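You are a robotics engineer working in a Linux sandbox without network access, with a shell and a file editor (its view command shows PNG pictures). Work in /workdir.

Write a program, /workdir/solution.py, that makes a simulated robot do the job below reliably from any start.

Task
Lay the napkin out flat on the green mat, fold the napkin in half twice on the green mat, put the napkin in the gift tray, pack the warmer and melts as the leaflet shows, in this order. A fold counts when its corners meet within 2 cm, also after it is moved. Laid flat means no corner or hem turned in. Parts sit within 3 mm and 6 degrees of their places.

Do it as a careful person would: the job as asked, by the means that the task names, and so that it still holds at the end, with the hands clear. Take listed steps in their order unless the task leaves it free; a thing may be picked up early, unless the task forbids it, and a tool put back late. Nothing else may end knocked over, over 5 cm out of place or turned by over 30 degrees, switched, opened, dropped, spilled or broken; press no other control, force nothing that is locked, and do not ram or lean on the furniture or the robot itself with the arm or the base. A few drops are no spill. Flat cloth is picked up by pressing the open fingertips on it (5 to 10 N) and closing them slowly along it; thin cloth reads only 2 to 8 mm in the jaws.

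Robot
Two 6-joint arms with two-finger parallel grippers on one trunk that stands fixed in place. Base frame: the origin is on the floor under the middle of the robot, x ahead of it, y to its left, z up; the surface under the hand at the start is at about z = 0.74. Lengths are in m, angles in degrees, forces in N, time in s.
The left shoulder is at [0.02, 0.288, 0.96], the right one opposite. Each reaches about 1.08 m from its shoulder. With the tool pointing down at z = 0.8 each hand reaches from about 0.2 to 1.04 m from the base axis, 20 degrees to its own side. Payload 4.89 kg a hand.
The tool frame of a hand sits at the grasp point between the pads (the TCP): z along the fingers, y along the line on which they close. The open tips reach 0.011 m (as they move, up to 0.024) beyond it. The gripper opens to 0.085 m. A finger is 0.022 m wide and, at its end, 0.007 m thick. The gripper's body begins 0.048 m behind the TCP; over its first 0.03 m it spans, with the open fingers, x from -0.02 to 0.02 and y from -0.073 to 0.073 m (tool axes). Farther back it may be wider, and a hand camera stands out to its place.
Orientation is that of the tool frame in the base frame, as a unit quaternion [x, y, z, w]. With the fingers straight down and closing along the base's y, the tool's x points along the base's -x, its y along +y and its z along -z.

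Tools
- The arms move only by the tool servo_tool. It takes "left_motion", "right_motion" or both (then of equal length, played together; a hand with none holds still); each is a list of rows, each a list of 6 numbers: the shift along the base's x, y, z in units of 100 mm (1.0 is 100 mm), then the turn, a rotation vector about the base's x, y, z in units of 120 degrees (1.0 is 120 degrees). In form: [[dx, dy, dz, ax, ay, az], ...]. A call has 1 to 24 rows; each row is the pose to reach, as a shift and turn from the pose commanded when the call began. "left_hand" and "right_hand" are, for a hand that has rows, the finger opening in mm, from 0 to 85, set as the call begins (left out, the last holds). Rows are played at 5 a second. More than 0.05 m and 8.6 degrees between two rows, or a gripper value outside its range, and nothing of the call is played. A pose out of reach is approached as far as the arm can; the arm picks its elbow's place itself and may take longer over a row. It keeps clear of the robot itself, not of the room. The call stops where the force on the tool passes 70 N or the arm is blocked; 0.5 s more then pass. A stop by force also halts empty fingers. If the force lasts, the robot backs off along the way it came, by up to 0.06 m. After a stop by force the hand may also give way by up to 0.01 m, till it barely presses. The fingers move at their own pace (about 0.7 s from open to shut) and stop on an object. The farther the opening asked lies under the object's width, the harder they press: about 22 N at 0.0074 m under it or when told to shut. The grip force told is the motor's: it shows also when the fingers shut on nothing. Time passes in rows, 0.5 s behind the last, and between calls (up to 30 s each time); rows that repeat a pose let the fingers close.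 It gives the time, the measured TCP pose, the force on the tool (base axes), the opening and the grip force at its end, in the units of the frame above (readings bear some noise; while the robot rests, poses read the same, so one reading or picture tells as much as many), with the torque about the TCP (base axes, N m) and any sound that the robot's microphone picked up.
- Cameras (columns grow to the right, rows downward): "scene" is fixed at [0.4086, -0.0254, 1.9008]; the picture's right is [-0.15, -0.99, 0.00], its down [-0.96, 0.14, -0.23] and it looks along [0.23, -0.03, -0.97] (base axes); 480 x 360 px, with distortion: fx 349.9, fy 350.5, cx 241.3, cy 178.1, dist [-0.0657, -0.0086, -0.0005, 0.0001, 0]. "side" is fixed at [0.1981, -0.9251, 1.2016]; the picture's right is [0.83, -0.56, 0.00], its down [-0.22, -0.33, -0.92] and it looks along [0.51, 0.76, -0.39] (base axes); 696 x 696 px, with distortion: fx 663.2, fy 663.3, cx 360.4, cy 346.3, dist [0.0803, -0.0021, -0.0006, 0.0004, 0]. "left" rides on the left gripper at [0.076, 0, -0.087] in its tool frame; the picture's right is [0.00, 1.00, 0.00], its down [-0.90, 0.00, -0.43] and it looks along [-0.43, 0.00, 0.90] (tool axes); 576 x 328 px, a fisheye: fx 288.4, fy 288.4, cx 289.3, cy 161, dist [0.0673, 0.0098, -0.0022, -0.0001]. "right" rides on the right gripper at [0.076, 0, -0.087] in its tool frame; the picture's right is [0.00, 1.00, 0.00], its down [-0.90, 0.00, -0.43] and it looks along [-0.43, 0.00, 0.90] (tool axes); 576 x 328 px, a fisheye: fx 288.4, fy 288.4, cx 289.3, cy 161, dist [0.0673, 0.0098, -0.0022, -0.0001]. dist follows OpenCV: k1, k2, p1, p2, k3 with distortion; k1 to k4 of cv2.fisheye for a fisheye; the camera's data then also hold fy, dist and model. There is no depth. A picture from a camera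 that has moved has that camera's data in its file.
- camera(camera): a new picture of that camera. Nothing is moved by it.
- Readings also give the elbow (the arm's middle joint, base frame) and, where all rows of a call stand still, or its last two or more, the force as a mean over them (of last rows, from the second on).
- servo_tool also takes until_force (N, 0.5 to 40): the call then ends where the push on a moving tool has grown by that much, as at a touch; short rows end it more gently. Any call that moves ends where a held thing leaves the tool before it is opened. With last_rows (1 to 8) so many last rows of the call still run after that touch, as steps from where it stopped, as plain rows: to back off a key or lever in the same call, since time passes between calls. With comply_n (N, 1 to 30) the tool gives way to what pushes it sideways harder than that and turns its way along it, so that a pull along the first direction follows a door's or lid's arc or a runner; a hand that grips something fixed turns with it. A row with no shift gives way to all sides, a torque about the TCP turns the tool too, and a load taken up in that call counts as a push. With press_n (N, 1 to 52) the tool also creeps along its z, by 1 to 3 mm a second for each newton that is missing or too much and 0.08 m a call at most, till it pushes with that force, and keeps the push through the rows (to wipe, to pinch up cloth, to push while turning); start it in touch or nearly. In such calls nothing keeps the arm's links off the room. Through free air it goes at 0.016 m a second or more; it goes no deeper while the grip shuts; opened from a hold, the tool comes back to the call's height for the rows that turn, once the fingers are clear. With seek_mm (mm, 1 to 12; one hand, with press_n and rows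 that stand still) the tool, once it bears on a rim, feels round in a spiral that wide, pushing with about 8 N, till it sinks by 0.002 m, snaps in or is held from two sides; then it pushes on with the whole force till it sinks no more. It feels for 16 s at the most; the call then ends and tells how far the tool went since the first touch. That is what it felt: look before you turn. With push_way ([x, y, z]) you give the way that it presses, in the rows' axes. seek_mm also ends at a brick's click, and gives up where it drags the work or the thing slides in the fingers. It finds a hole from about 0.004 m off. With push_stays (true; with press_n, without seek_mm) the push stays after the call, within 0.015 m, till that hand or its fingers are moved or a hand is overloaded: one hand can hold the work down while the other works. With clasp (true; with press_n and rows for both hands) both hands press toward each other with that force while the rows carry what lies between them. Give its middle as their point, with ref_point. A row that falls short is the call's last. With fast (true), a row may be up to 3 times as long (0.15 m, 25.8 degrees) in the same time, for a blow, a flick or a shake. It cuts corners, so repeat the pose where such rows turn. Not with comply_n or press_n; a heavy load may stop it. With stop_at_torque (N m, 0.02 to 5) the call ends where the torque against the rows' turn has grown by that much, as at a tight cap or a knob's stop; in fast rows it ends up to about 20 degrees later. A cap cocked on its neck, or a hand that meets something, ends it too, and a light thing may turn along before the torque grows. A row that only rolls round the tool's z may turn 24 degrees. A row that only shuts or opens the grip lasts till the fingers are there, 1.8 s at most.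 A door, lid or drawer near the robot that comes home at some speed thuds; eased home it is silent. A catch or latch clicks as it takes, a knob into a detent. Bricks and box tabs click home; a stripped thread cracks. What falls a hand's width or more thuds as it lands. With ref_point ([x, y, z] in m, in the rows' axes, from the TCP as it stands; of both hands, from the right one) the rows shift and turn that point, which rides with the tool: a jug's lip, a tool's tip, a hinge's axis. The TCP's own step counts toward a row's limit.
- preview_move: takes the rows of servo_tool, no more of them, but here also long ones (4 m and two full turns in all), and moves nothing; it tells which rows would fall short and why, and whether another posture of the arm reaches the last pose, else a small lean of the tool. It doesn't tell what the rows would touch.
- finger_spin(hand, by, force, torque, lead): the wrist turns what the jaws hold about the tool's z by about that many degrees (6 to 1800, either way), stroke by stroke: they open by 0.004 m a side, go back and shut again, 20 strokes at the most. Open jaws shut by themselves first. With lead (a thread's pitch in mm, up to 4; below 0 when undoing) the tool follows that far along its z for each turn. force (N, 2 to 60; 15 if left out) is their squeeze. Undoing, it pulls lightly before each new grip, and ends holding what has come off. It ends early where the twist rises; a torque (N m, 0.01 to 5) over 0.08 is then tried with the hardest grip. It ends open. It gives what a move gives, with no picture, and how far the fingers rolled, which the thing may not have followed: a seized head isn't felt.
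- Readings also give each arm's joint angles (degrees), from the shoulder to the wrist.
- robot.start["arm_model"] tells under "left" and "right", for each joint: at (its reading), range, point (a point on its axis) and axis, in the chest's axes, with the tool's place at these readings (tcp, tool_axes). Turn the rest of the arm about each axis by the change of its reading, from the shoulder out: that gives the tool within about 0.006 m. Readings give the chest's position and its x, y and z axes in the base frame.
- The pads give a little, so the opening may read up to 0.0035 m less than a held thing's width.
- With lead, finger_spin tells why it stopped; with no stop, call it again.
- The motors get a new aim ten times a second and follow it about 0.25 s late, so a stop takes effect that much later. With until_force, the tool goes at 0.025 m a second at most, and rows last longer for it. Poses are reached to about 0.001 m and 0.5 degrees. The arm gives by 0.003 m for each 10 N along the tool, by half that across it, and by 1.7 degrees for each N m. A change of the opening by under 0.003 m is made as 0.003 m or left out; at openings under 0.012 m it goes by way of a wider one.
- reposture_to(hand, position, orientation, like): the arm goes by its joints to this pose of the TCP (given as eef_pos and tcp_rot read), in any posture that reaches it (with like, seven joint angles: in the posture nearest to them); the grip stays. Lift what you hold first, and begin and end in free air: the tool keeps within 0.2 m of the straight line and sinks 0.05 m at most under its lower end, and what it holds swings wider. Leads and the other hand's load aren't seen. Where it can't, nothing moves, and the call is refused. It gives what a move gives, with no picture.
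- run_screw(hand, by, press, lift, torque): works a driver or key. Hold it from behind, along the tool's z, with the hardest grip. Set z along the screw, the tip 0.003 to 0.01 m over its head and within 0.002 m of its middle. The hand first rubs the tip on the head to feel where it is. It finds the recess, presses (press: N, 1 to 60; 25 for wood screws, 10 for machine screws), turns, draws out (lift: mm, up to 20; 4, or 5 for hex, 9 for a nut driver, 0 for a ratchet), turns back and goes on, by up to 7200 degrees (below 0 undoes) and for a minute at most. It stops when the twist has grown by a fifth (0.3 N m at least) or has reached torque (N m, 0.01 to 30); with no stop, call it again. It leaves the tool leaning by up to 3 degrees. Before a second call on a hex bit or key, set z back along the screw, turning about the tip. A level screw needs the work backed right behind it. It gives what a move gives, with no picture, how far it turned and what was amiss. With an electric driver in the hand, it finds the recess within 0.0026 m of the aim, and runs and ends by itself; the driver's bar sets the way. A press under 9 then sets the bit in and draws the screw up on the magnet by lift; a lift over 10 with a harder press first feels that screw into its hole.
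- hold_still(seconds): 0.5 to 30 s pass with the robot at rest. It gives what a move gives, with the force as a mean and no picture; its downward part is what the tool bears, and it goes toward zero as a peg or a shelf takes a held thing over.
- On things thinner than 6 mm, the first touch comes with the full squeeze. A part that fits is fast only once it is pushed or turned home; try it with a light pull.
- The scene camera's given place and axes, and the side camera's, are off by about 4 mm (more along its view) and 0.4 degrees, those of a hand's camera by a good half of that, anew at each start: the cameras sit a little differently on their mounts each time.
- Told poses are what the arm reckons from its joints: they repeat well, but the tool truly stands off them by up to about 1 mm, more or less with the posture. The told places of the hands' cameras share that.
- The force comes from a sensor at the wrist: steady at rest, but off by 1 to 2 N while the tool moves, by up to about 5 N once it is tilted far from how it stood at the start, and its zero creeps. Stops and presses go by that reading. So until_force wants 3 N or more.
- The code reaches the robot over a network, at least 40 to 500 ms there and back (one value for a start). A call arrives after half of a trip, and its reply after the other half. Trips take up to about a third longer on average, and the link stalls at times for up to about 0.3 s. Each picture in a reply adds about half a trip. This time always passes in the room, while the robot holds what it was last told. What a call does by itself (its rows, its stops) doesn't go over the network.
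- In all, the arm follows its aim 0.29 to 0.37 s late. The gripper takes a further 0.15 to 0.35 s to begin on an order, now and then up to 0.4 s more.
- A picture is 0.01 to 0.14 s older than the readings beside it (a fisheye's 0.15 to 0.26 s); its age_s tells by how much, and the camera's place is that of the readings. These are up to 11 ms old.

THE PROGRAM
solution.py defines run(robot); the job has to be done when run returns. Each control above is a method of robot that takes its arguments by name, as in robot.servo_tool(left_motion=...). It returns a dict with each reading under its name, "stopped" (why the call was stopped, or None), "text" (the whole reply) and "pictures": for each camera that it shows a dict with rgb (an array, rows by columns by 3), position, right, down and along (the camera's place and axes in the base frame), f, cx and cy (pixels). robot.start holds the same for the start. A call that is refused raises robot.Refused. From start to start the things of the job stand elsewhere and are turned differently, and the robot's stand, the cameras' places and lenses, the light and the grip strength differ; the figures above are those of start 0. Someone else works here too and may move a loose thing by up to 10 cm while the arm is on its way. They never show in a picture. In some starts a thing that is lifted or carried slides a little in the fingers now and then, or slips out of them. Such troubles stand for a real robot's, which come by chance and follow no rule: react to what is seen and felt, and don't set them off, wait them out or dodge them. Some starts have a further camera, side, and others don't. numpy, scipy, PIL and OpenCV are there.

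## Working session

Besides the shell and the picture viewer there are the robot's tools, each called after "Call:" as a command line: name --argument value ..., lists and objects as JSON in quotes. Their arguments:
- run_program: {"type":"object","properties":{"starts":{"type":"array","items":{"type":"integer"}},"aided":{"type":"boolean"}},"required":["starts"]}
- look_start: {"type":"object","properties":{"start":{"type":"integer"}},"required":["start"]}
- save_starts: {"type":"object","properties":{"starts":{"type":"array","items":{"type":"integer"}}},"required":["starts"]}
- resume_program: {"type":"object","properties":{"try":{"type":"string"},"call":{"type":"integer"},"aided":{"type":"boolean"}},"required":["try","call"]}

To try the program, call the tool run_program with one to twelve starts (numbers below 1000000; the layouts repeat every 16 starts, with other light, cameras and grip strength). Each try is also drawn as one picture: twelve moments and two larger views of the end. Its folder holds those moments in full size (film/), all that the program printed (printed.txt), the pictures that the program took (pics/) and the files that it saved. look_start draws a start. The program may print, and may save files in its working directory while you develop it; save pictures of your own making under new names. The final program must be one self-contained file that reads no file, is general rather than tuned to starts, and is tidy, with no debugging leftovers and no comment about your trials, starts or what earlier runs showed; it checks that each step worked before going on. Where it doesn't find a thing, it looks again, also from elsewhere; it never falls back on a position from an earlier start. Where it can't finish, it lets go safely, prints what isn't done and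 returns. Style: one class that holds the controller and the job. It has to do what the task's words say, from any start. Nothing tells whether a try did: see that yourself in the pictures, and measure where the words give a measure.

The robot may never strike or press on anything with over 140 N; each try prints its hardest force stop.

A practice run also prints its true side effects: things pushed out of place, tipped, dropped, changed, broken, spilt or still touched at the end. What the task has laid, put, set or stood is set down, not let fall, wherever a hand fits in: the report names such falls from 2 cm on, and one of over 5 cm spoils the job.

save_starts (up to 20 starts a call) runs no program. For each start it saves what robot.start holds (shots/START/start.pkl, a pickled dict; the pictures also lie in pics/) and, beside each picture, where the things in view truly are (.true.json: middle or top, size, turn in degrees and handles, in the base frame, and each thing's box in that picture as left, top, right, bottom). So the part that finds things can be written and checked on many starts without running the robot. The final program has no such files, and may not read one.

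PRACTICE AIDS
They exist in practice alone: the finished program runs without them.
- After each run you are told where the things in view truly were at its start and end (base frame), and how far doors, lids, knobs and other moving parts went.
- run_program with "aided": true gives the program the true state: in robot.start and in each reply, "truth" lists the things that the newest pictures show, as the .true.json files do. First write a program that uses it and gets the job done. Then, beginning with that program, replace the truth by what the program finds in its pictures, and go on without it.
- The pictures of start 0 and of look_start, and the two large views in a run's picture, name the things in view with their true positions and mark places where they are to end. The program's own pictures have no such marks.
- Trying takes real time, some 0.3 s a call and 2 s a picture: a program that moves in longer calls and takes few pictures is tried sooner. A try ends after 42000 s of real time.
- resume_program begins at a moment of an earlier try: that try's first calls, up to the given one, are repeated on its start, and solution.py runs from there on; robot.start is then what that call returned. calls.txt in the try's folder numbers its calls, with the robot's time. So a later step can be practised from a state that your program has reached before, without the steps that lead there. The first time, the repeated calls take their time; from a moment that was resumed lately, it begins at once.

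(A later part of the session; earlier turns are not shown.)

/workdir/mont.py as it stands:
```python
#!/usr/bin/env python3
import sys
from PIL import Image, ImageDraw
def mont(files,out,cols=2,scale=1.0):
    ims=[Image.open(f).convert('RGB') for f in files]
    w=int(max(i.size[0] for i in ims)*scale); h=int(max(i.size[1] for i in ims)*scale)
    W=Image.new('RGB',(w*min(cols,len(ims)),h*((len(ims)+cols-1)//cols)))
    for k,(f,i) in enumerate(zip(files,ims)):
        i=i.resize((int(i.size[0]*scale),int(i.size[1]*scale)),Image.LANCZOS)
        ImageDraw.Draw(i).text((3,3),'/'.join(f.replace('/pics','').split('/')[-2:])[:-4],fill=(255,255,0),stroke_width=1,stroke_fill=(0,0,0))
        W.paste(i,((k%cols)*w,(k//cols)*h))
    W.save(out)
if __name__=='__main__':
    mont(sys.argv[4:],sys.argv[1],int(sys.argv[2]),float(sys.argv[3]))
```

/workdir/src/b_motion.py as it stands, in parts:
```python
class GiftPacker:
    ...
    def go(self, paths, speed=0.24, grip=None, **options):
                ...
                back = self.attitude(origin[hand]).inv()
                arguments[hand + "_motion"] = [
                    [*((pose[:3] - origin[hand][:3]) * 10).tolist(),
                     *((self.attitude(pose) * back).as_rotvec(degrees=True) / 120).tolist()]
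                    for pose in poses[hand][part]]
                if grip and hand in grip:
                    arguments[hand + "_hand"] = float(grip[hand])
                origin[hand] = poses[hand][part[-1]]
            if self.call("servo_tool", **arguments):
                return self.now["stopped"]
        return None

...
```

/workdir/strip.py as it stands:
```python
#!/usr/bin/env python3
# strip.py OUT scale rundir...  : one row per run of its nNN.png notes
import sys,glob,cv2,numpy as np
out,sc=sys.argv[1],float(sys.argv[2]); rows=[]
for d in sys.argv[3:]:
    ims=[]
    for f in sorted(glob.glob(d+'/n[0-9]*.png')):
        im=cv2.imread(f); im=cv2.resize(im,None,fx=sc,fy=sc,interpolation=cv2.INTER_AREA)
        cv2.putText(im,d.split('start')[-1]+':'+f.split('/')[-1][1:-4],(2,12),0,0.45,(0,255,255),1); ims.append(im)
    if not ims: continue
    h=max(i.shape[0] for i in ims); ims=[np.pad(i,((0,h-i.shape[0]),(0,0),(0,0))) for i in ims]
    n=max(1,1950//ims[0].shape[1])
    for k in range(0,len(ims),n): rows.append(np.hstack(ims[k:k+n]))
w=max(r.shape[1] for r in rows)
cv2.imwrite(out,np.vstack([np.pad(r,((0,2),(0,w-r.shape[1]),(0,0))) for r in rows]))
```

View /workdir/v/a.png

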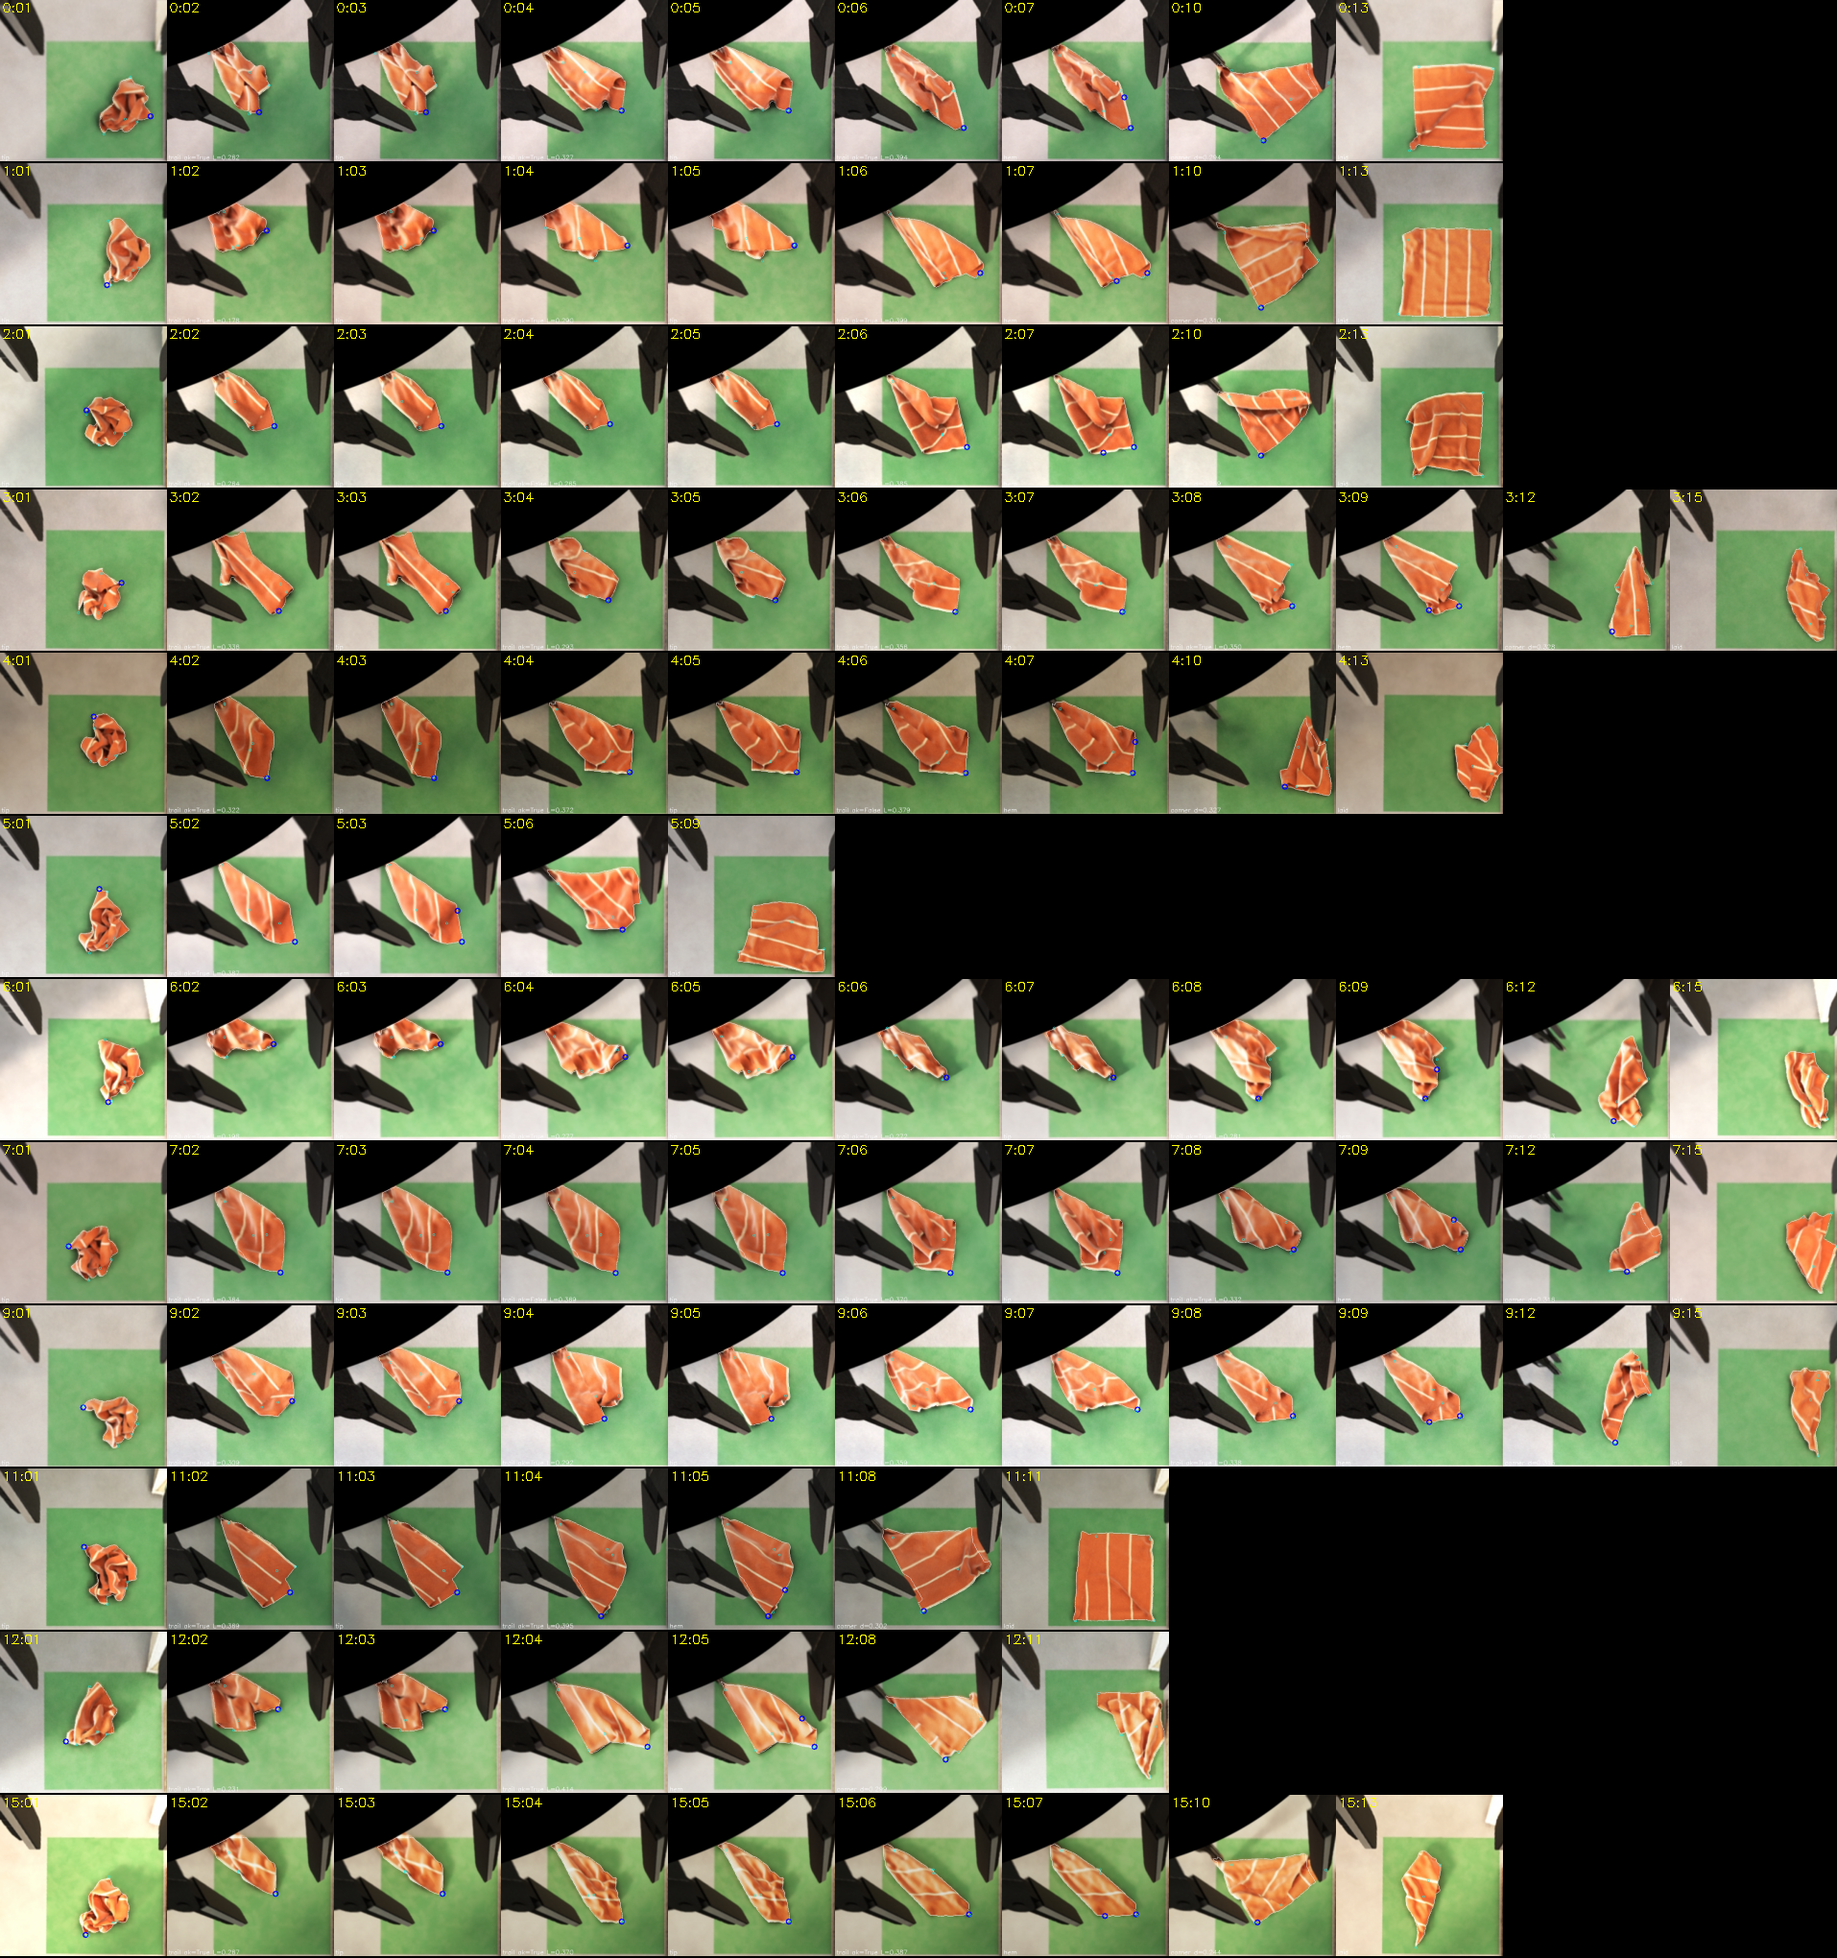

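```bash
cd /workdir
sed -n '/N5 hem/,$p' runs/004_start12/log.txt | cut -c1-250 | sed 's/servo_tool//; s/_motion//g; s/_hand/H/g' ; grep -h "press_n" runs/004_start{4,7}/log.txt | grep -v "'left_motion': [2-9]" | cut -c1-200| sed 's/servo_tool//; s/_motion//g; s/_hand/H/g'; grep -h TEXT runs/004*/log.txt | cut -d']' -f2 | cut -c1-150| sort | uniq -c | sort -rn | head
./mont.py v/a.png 4 1.1 runs/004_start{0,1,2}/n13.png runs/004_start11/n11.png runs/004_start5/n0{6,9}.png runs/004_start15/n10.png runs/004_start4/n04.png
```

```text
[591s c38.6] N5 hem area 0.0499 TRUE open 0.43 top 0.776 [[-9, 5, 6], [155, 178, 8], [-70, 66, 1], [-58, -150, 1]]
[622s c41.8]     {'right': 12, 'rightH': 38.0}  |r [0.632, 0.1458, 0.7753][-44.0, 0.0, 0.0] F[-0.2, 0.1, -0.3] w0.0382 g0.1
[643s c43.1]     {'press_n': 6, 'right': 3}  |r [0.6313, 0.1465, 0.7638][-44.0, 0.0, 0.0] F[-1.6, -0.8, 15.8] w0.0385 g2.5
[775s c48.8]     {'press_n': 6, 'right': 1, 'rightH': 0.0}  |r [0.6308, 0.1465, 0.7653][-44.0, 0.0, 0.0] F[0.4, 1.3, 6.2] w0.0025 g15.8
[775s c48.8] N6 hem held True span 0.318  TRUE open 0.43 top 0.776 [[-9, 5, 6], [155, 178, 8], [-70, 66, 1], [-58, -150, 1]]
[881s c53.4]     {'left': 19, 'right': 19}  |l [0.3916, 0.4324, 1.0799][90.0, 0.0, 0.0] F[0.0, -1.5, -0.1] w0.0004 g37.4 |r [0.3915, 0.1145, 1.0773][60.0, 0.0, -0.0] F[-0.1, 1.0, -0.8] w0.0025 g15.3
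[910s c54.7]     {'left': 3, 'right': 3}  |l [0.3919, 0.4325, 1.0798][90.0, -0.0, 0.0] F[0.1, -1.6, -0.4] w0.0004 g38.1 |r [0.3917, 0.1145, 1.0773][60.0, 0.0, -0.0] F[0.2, 1.0, -0.5] w0.0025 g14.8
[914s c54.7]    look side
[914s c54.7] N7 stretched  TRUE open 0.17 top 1.073 [[-217, -40, 106], [-211, 165, 317], [-233, -79, 151], [-212, -151, 223]]
[981s c57.6]     {'left': 11, 'right': 11}  |l [0.7023, 0.4323, 0.79][90.0, -0.0, 0.0] F[-0.4, -0.6, 0.0] w0.0004 g38.3 |r [0.7022, 0.1152, 0.7898][60.0, -0.0, -0.0] F[-0.8, 0.7, 0.2] w0.0025 g14.8
[1005s c58.9]     {'right': 1, 'rightH': 36.0}  |r [0.7021, 0.1152, 0.7899][60.0, 0.0, 0.0] F[-0.4, -0.2, 0.1] w0.0364 g0.1
[1041s c61.4]     {'right': 9, 'rightH': 85.0}  |r [0.4211, 0.1241, 1.0006][30.0, -0.0, -0.0] F[0.4, -0.2, -0.5] w0.0853 g0.1
[1045s c61.4]    look right
[1045s c61.4] N8 corner d=0.299 area 0.0488 TRUE open 0.44 top 0.786 [[-101, -21, 1], [97, 170, 23], [-77, -67, 1], [45, -150, 1]]
[1074s c63.6]     {'right': 7, 'rightH': 38.0}  |r [0.5105, 0.2243, 0.7745][1.0, 0.0, -0.0] F[0.2, 0.1, -0.3] w0.0374 g0.0
[1090s c64.7]     {'press_n': 6, 'right': 2}  |r [0.5105, 0.224, 0.7636][1.0, -0.0, 0.0] F[-0.8, -0.3, 10.4] w0.0382 g1.3
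[1189s c70.4]     {'press_n': 6, 'right': 1, 'rightH': 0.0}  |r [0.5107, 0.2243, 0.7651][1.0, 0.0, 0.0] F[-0.5, 0.1, 5.6] w0.0025 g10.2
[1189s c70.4] N9 corner held True span 0.275  TRUE open 0.44 top 0.786 [[-101, -21, 1], [97, 170, 23], [-77, -67, 1], [45, -150, 1]]
[1253s c73.7]     {'left': 13, 'right': 13}  |l [0.7056, 0.4054, 1.0286][28.0, 0.0, -0.0] F[-0.2, 0.1, -1.2] w0.0004 g38.5 |r [0.5878, 0.171, 1.01][28.0, 0.0, 1.0] F[-0.1, 0.4, -0.6] w0.0025 g10.5
[1279s c75.1]     {'left': 13, 'right': 13} STOP stopped in row 4 (left hand): the held thing left the tool; the commanded pose is now the measured one |l [0.708, 0.3936, 1.0443][2.0, 0.0, 0.0] F[0.2, -0.2, -1.2] w0.0 g30.9 |r
[1279s c75.1]       TEXT stopped in row 4 (left hand): the held thing left the tool; the commanded pose is now the measured one
[1301s c76.4]     {'left': 3, 'right': 3}  |l [0.7077, 0.3939, 1.0446][3.0, 0.0, -0.0] F[0.2, -0.2, -1.1] w0.0 g30.9 |r [0.6206, 0.1486, 1.0295][39.0, 1.0, 1.0] F[-0.3, -0.1, -0.6] w0.0025 g10.8
[1305s c76.4]    look side
[1305s c76.4] N10 stretched  TRUE open 0.2 top 1.015 [[25, -99, 264], [-2, -5, 1], [158, 43, 8], [-15, -129, 1]]
[1382s c80.8]     {'left': 18, 'right': 18}  |l [0.417, 0.3616, 0.7701][-45.0, 14.0, -14.0] F[0.0, -0.3, -0.4] w0.0 g30.2 |r [0.4164, 0.0865, 0.7699][45.0, 14.0, 14.0] F[-0.4, -0.3, -0.5] w0.0025 g10.7
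[1398s c82.3]     {'left': 1, 'leftH': 36.0, 'right': 1, 'rightH': 36.0}  |l [0.4171, 0.3616, 0.77][-45.0, 14.0, -14.0] F[0.1, -0.3, -0.1] w0.036 g0.1 |r [0.4164, 0.0864, 0.7698][45.0, 14.0, 14.0] F[-0.5, -0.6, -0.5] w
[1407s c85.1]     {'left': 10, 'leftH': 85.0, 'right': 10, 'rightH': 85.0}  |l [0.4817, 0.2637, 1.1697][0.0, -0.0, 0.0] F[-0.3, -0.1, -0.4] w0.0853 g0.0 |r [0.4219, -0.1961, 1.0002][-0.0, 0.0, 0.0] F[-0.2, 0.0, -0.4] w
[1409s c85.1]    look left
[1409s c85.1] N11 laid area 0.0428 TRUE open 0.39 top 0.779 [[-168, -161, 6], [-13, -52, 6], [141, 31, 7], [18, -181, 0]]
[130s c11.1]     {'press_n': 6, 'left': 1, 'leftH': 0.0}  |l [0.8704, 0.3256, 0.767][-128.0, 0.0, -0.0] F[-0.9, 0.6, 5.7] w0.0028 g35.7
[601s c42.2]     {'press_n': 6, 'left': 1, 'leftH': 0.0}  |l [0.6716, 0.3313, 0.7654][36.0, -0.0, -0.0] F[0.2, -1.1, 5.2] w0.0016 g6.1
[849s c65.4]     {'press_n': 6, 'left': 1, 'leftH': 0.0}  |l [0.6936, 0.2294, 0.7651][44.0, 0.0, -0.0] F[-1.0, -0.1, 6.4] w0.0 g28.3
[1013s c82.9]     {'press_n': 6, 'right': 3}  |r [0.7911, 0.2134, 0.7648][71.0, 5.0, 15.0] F[-1.2, -1.7, 11.5] w0.0389 g1.8
[1123s c89.0]     {'press_n': 6, 'right': 1, 'rightH': 0.0}  |r [0.7906, 0.212, 0.7666][71.0, 6.0, 15.0] F[1.3, 1.6, 6.2] w0.0021 g8.9
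[1385s c110.8]     {'press_n': 6, 'right': 2}  |r [0.6402, 0.2473, 0.7636][-37.0, 0.0, -0.0] F[-0.9, 0.0, 8.3] w0.0384 g1.5
[1544s c116.9]     {'press_n': 6, 'right': 1, 'rightH': 0.0}  |r [0.6404, 0.2469, 0.7655][-37.0, 0.0, 0.0] F[-0.3, 0.5, 7.2] w0.0028 g14.1
[216s c12.9]     {'press_n': 6, 'left': 1, 'leftH': 0.0}  |l [0.6847, 0.2621, 0.7662][-76.0, 0.0, -0.0] F[0.8, 0.2, 6.2] w0.0027 g6.5
[574s c39.2]     {'press_n': 6, 'left': 1, 'leftH': 0.0}  |l [0.6027, 0.1288, 0.7653][33.0, -0.0, -0.0] F[-0.6, -1.2, 6.0] w0.0 g0.4
[717s c59.4]     {'press_n': 6, 'left': 1, 'leftH': 0.0}  |l [0.5995, 0.1248, 0.7655][34.0, 0.0, -0.0] F[-1.6, -0.5, 6.6] w0.0019 g24.9
[1023s c84.1]     {'press_n': 6, 'left': 1, 'leftH': 0.0}  |l [0.6008, 0.1207, 0.7656][32.0, 0.0, 0.0] F[0.7, 0.1, 6.4] w0.003 g2.8
[1286s c103.4]     {'press_n': 6, 'right': 3}  |r [0.7683, 0.1084, 0.7645][-30.0, 0.0, 1.0] F[-1.7, 0.2, 13.3] w0.0376 g2.0
[1399s c109.2]     {'press_n': 6, 'right': 1, 'rightH': 0.0}  |r [0.7681, 0.1075, 0.7665][-30.0, -0.0, 0.0] F[-0.7, -0.9, 6.1] w0.0042 g9.2
[1608s c125.7]     {'press_n': 6, 'right': 3}  |r [0.607, 0.0789, 0.764][3.0, 0.0, -0.0] F[-1.3, -1.6, 16.2] w0.0391 g2.3
[1703s c131.5]     {'press_n': 6, 'right': 1, 'rightH': 0.0}  |r [0.607, 0.0798, 0.7665][3.0, 0.0, 0.0] F[0.6, 0.3, 6.0] w0.003 g4.1
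      1        TEXT stopped in row 4 (left hand): the held thing left the tool; the commanded pose is now the measured one
      1        TEXT stopped in row 3 (left hand): the held thing left the tool; the commanded pose is now the measured one
```

View /workdir/v/a.png

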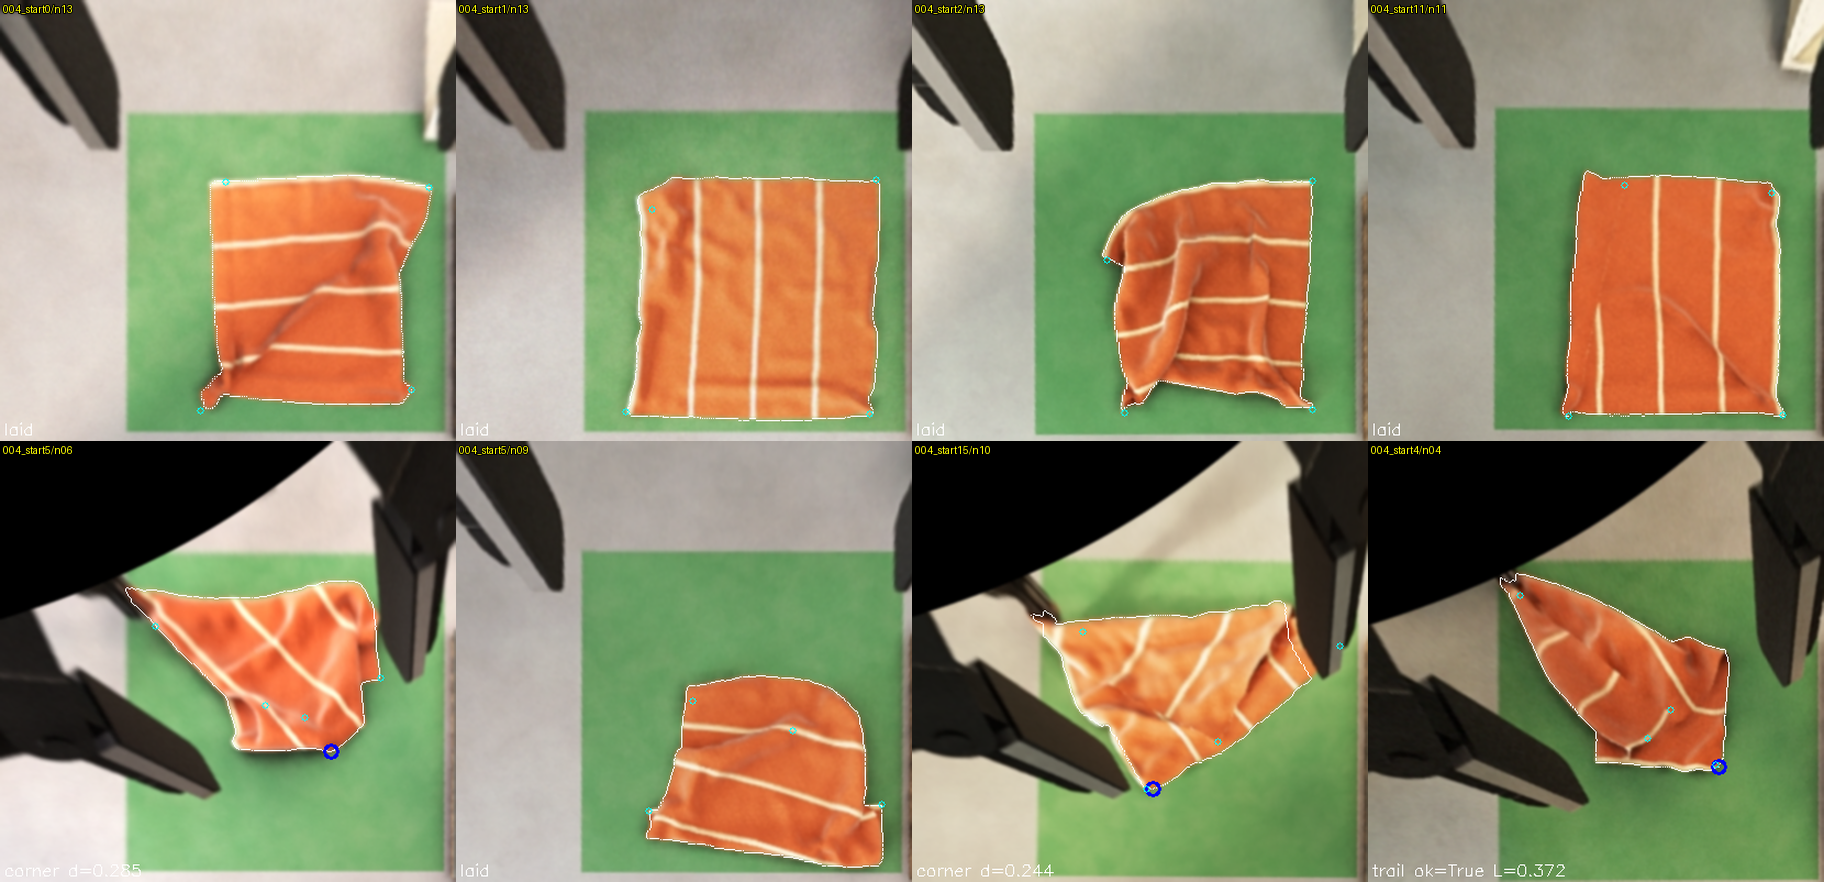

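```bash
cd /workdir; ls; wc -l src/*
```

```text
geo.py
lib.py
mont.py
pics
runs
shots
show.py
solution.py
src
start0
strip.py
v
   90 src/a_head.py
  113 src/b_motion.py
   50 src/c_cloth_vision.py
  129 src/d_cloth.py
    5 src/run1.py
   34 src/z_dev.py
  421 total
```

```bash
cd /workdir; cat src/a_head.py src/b_motion.py src/c_cloth_vision.py
```

```text
"""Spread, fold and pack a napkin, then pack a melt warmer and its wax melts into a gift tray."""
import cv2
import numpy as np
from scipy import ndimage, optimize
from scipy.spatial.transform import Rotation

HANDS = ("left", "right")
TABLE = 0.74
SHOULDER_Z = 0.96
ARM_AXIS = {"left": np.array([0.06, 0.42]), "right": np.array([0.06, -0.42])}
YAW_RANGE = {"left": (-160.0, 135.0), "right": (-130.0, 155.0)}
TIP = 0.023            # how far nearly shut fingertips reach beyond the TCP
MAT = 0.44
NAPKIN = 0.30
CELL = 0.0015          # metres per pixel in top views of the mat


class Failed(Exception):
    """A step could not be done."""


def unit(degrees):
    return np.array([np.cos(np.radians(degrees)), np.sin(np.radians(degrees))])


def heading(v):
    return float(np.degrees(np.arctan2(v[1], v[0])))


def wrap(degrees, period=360.0):
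    return (degrees + period / 2) % period - period / 2


def norm(v):
    return np.linalg.norm(v, axis=-1)


def disc(radius):
    size = 2 * int(round(radius)) + 1
    return cv2.getStructuringElement(cv2.MORPH_ELLIPSE, (size, size))


def project(pic, points):
    """Pixels at which a picture shows points of the base frame."""
    d = np.asarray(points, float) - pic["position"]
    x, y, z = d @ pic["right"], d @ pic["down"], d @ pic["along"]
    k = pic.get("dist", np.zeros(5))
    if pic.get("model") == "fisheye":
        r = np.maximum(np.hypot(x, y), 1e-9)
        t = np.arctan2(r, z)
        s = t * np.polyval([k[3], k[2], k[1], k[0], 1.0], t * t) / r
        u, v = x * s, y * s
    else:
        a, b = x / np.maximum(z, 1e-3), y / np.maximum(z, 1e-3)
        r2 = np.minimum(a * a + b * b, 1.5)
        s = np.polyval([k[4], k[1], k[0], 1.0], r2)
        u = a * s + 2 * k[2] * a * b + k[3] * (r2 + 2 * a * a)
        v = b * s + k[2] * (r2 + 2 * b * b) + 2 * k[3] * a * b
    return np.stack([u * pic["f"] + pic["cx"], v * pic.get("fy", pic["f"]) + pic["cy"]], -1)


def grid(centre, half_x, half_y, cell):
    """The x and y of every pixel of a top view; rows run along x, columns along y."""
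    xs = centre[0] + np.arange(-round(half_x / cell), round(half_x / cell) + 1) * cell
    ys = centre[1] + np.arange(-round(half_y / cell), round(half_y / cell) + 1) * cell
    return np.stack(np.meshgrid(xs, ys, indexing="ij"), -1)


def top_view(pic, xy, z):
    """The picture's colours on the level z, and which of them the camera really sees."""
    uv = project(pic, np.concatenate([xy, np.full(xy.shape[:-1] + (1,), z)], -1)).astype(np.float32)
    seen = cv2.remap(pic["free"], uv[..., 0], uv[..., 1], cv2.INTER_LINEAR) == 255
    rgb = cv2.remap(np.ascontiguousarray(pic["rgb"]), uv[..., 0], uv[..., 1], cv2.INTER_LINEAR)
    return rgb.astype(np.float32), seen


def tints(rgb):
    """Red over green and green over blue, as logarithms: they hardly change with shade."""
    logs = np.log(rgb + 8.0)
    return logs[..., 0] - logs[..., 1], logs[..., 1] - logs[..., 2]


def largest(mask, weight=None):
    labels, count = ndimage.label(mask)
    if not count:
        return np.zeros(mask.shape, bool)
    sizes = ndimage.sum(mask if weight is None else weight, labels, np.arange(1, count + 1))
    return labels == 1 + np.argmax(sizes)


class GiftPacker:
    """The controller and the job.

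    A pose is [x, y, z, yaw, lean x, lean y]. Yaw is the heading of the hand: its camera trails
    and its jaws close across it. Lean is the level way in which the fingers point, in degrees.
    """

    def __init__(self, robot):
        self.robot = robot
        self.now = robot.start
        self.mat = None
        self.inward = {hand: 0.0 for hand in HANDS}

    # ------------------------------------------------------------------ motion

    @staticmethod
    def attitude(pose):
        lean = Rotation.from_rotvec([pose[5], -pose[4], 0.0], degrees=True)
        return lean * Rotation.from_euler("yz", [180.0, pose[3]], degrees=True)

    def pose(self, hand):
        turn = Rotation.from_quat(self.now[hand + "_tcp_rot"])
        along = turn.apply([0.0, 0.0, 1.0])
        lean = along[:2] / max(norm(along[:2]), 1e-9) * np.degrees(np.arccos(np.clip(-along[2], -1, 1)))
        upright = Rotation.from_rotvec([-lean[1], lean[0], 0.0], degrees=True) * turn
        return np.array([*self.now[hand + "_eef_pos"], heading(upright.apply([-1.0, 0.0, 0.0])), *lean])

    def width(self, hand):
        return self.now[hand + "_width"]

    def reaches(self, hand, pose):
        along = self.attitude(pose).apply([0.0, 0.0, 1.0])
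        wrist = np.asarray(pose[:3]) - 0.242 * along
        out = wrist[:2] - ARM_AXIS[hand]
        pitch = np.arctan2(along[:2] @ out / norm(out), -along[2])
        radius = np.sqrt(max(out @ out - 0.134 ** 2, 0.0))
        return np.hypot(radius - 0.1 * np.cos(pitch), wrist[2] - 0.1 * np.sin(pitch) - SHOULDER_Z) < 0.802

    def aim(self, hand, xy, z, yaw=0.0, lean=(0.0, 0.0), way=None):
        """A pose; where the arm would fall short, the hand leans outward (or along way) as needed."""
        out = unit(heading(xy - ARM_AXIS[hand]) if way is None else way)
        for more in range(0, 62, 2):
            pose = np.array([*xy, z, np.clip(yaw, *YAW_RANGE[hand]), *(np.asarray(lean) + more * out)])
            if self.reaches(hand, pose):
                break
        return pose

    def raised(self, hand, by):
        pose = self.pose(hand)
        return self.aim(hand, pose[:2], pose[2] + by, pose[3], pose[4:])

    def call(self, name, **arguments):
        self.now = getattr(self.robot, name)(**arguments)
        return self.now["stopped"]

    def go(self, paths, speed=0.24, grip=None, **options):
        """Take the hands through lists of poses together. Returns why the move stopped, or None."""
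        paths = {hand: [self.pose(hand), *np.atleast_2d(path)] for hand, path in paths.items()}
        count = max(len(path) for path in paths.values())
        paths = {hand: np.array(path + path[-1:] * (count - len(path))) for hand, path in paths.items()}
        spans = np.full(count - 1, 1e-3)
        for path in paths.values():
            turns = Rotation.concatenate([self.attitude(pose) for pose in path])
            steps = np.diff(path, axis=0)
            angles = np.maximum(np.degrees((turns[1:] * turns[:-1].inv()).magnitude()), norm(steps[:, 3:]))
            spans = np.maximum(spans, np.maximum(norm(steps[:, :3]) / speed, angles / 40.0))
        knots = np.concatenate([[0.0], np.cumsum(spans)])
        pace = np.ones(int(np.ceil(knots[-1] / 0.2)) + (knots[-1] > 0.3))
        pace[[0, -1]] = 0.5
        times = np.cumsum(pace) / pace.sum() * knots[-1]
        poses = {hand: np.array([np.interp(times, knots, column) for column in path.T]).T
                 for hand, path in paths.items()}
        origin = {hand: path[0] for hand, path in paths.items()}
        for part in np.array_split(np.arange(len(times)), -(-len(times) // 24)):
            arguments = dict(options)
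            for hand in paths:
                back = self.attitude(origin[hand]).inv()
                arguments[hand + "_motion"] = [
                    [*((pose[:3] - origin[hand][:3]) * 10).tolist(),
                     *((self.attitude(pose) * back).as_rotvec(degrees=True) / 120).tolist()]
                    for pose in poses[hand][part]]
                if grip and hand in grip:
                    arguments[hand + "_hand"] = float(grip[hand])
                origin[hand] = poses[hand][part[-1]]
            if self.call("servo_tool", **arguments):
                return self.now["stopped"]
        return None

    def stay(self, hands, rows=1, grip=None, **options):
        """Rows that stand still: to open, shut or press."""
        for hand in hands:
            options[hand + "_motion"] = [[0.0] * 6] * rows
            if grip is not None:
                options[hand + "_hand"] = float(grip)
        return self.call("servo_tool", **options)

    def look(self, camera):
        return self.unmasked(camera, self.robot.camera(camera=camera)["pictures"][camera])

    def unmasked(self, camera, pic):
        """The picture with "free" added: the pixels that the camera's own fingers do not cover."""
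        free = np.full(pic["rgb"].shape[:2], 255, np.uint8)
        if camera in HANDS:
            pose, half = self.pose(camera), self.width(camera) / 2
            tip = 0.027 - 0.014 * (half / 0.0425) ** 3
            for side in (-1, 1):
                for x, ys, zs in ((0.013, (-0.003, 0.011), (-0.03, tip)), (0.018, (0.0, 0.018), (-0.04, tip - 0.022)),
                                  (0.022, (-0.006, 0.034), (-0.06, tip - 0.036))):
                    box = [(sx * x, side * (half + y), z) for sx in (-1, 1) for y in ys for z in zs]
                    pixels = project(pic, pose[:3] + self.attitude(pose).apply(box))
                    cv2.fillConvexPoly(free, cv2.convexHull(pixels.astype(np.int32)), 0)
        return dict(pic, free=free)

    # ------------------------------------------------------------------ seeing the mat and the napkin

    @staticmethod
    def find_mat(pics):
        """The middle of the green square, from pictures that may each show only part of it."""
        cell = 0.004
        xy = grid((0.7, 0.1), 0.55, 0.7, cell)
        votes = np.zeros(xy.shape[:2], np.float32)
        for pic in pics:
            rgb, seen = top_view(pic, xy, TABLE)
            red, yellow = tints(cv2.GaussianBlur(rgb, (0, 0), 1.0))
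            green = seen & (red < -0.1) & (yellow > 0.22)
            votes += cv2.morphologyEx(green.astype(np.uint8), cv2.MORPH_OPEN, disc(2))
        side = int(round(MAT / cell)) | 1
        inside = cv2.boxFilter(np.minimum(votes, 1.0), -1, (side, side), borderType=cv2.BORDER_CONSTANT)
        if inside.max() < 0.3:
            return None
        return xy[inside > inside.max() - 0.002].mean(0)

    def see_cloth(self, pic):
        """The napkin as seen from above: its mask, its area and its outline."""
        xy = grid(self.mat + (0.07, 0.08), 0.30, 0.31, CELL)
        rgb, seen = top_view(pic, xy, TABLE + 0.003)
        rgb = cv2.GaussianBlur(rgb, (0, 0), 0.8)
        red, yellow = tints(rgb)
        on_mat = seen & (np.abs(xy - self.mat).max(-1) < MAT / 2 - 0.007)
        green = on_mat & (red < -0.08)
        if green.sum() < 500:
            return None
        mat_red, mat_light = np.median(red[green]), np.median(rgb[..., 1][green])
        strong = seen & (red > 0.4) & (red > 0.75 * yellow) & (rgb[..., 0] > 0.3 * mat_light)
        pale = on_mat & (red > 0.2 * mat_red) & ((rgb[..., 0] > 0.95 * mat_light) | (red > 0.25))
        strong = cv2.morphologyEx(strong.astype(np.uint8), cv2.MORPH_CLOSE, disc(5)) > 0
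        mask = cv2.morphologyEx((strong | pale).astype(np.uint8), cv2.MORPH_OPEN, disc(1)) > 0
        mask = ndimage.binary_fill_holes(largest(mask, (strong & on_mat) + 0.1 * mask))
        if mask.sum() * CELL ** 2 < 0.002:
            return None
        contour = max(cv2.findContours(mask.astype(np.uint8), cv2.RETR_EXTERNAL, cv2.CHAIN_APPROX_NONE)[0], key=len)
        return {"xy": xy, "rgb": rgb, "mask": mask, "seen": seen, "green": green,
                "area": mask.sum() * CELL ** 2, "outline": xy[contour[:, 0, 1], contour[:, 0, 0]]}

    @staticmethod
    def inward_at(cloth, point, radius=0.045):
        """The way from a point of the outline into the napkin, and how much of a disc there it fills."""
        near = cloth["xy"][cloth["mask"]] - point
        near = near[norm(near) < radius]
        if not len(near):
            return 0.0, 0.0
        return heading(near.mean(0)), len(near) * CELL ** 2 / (np.pi * radius ** 2)
```

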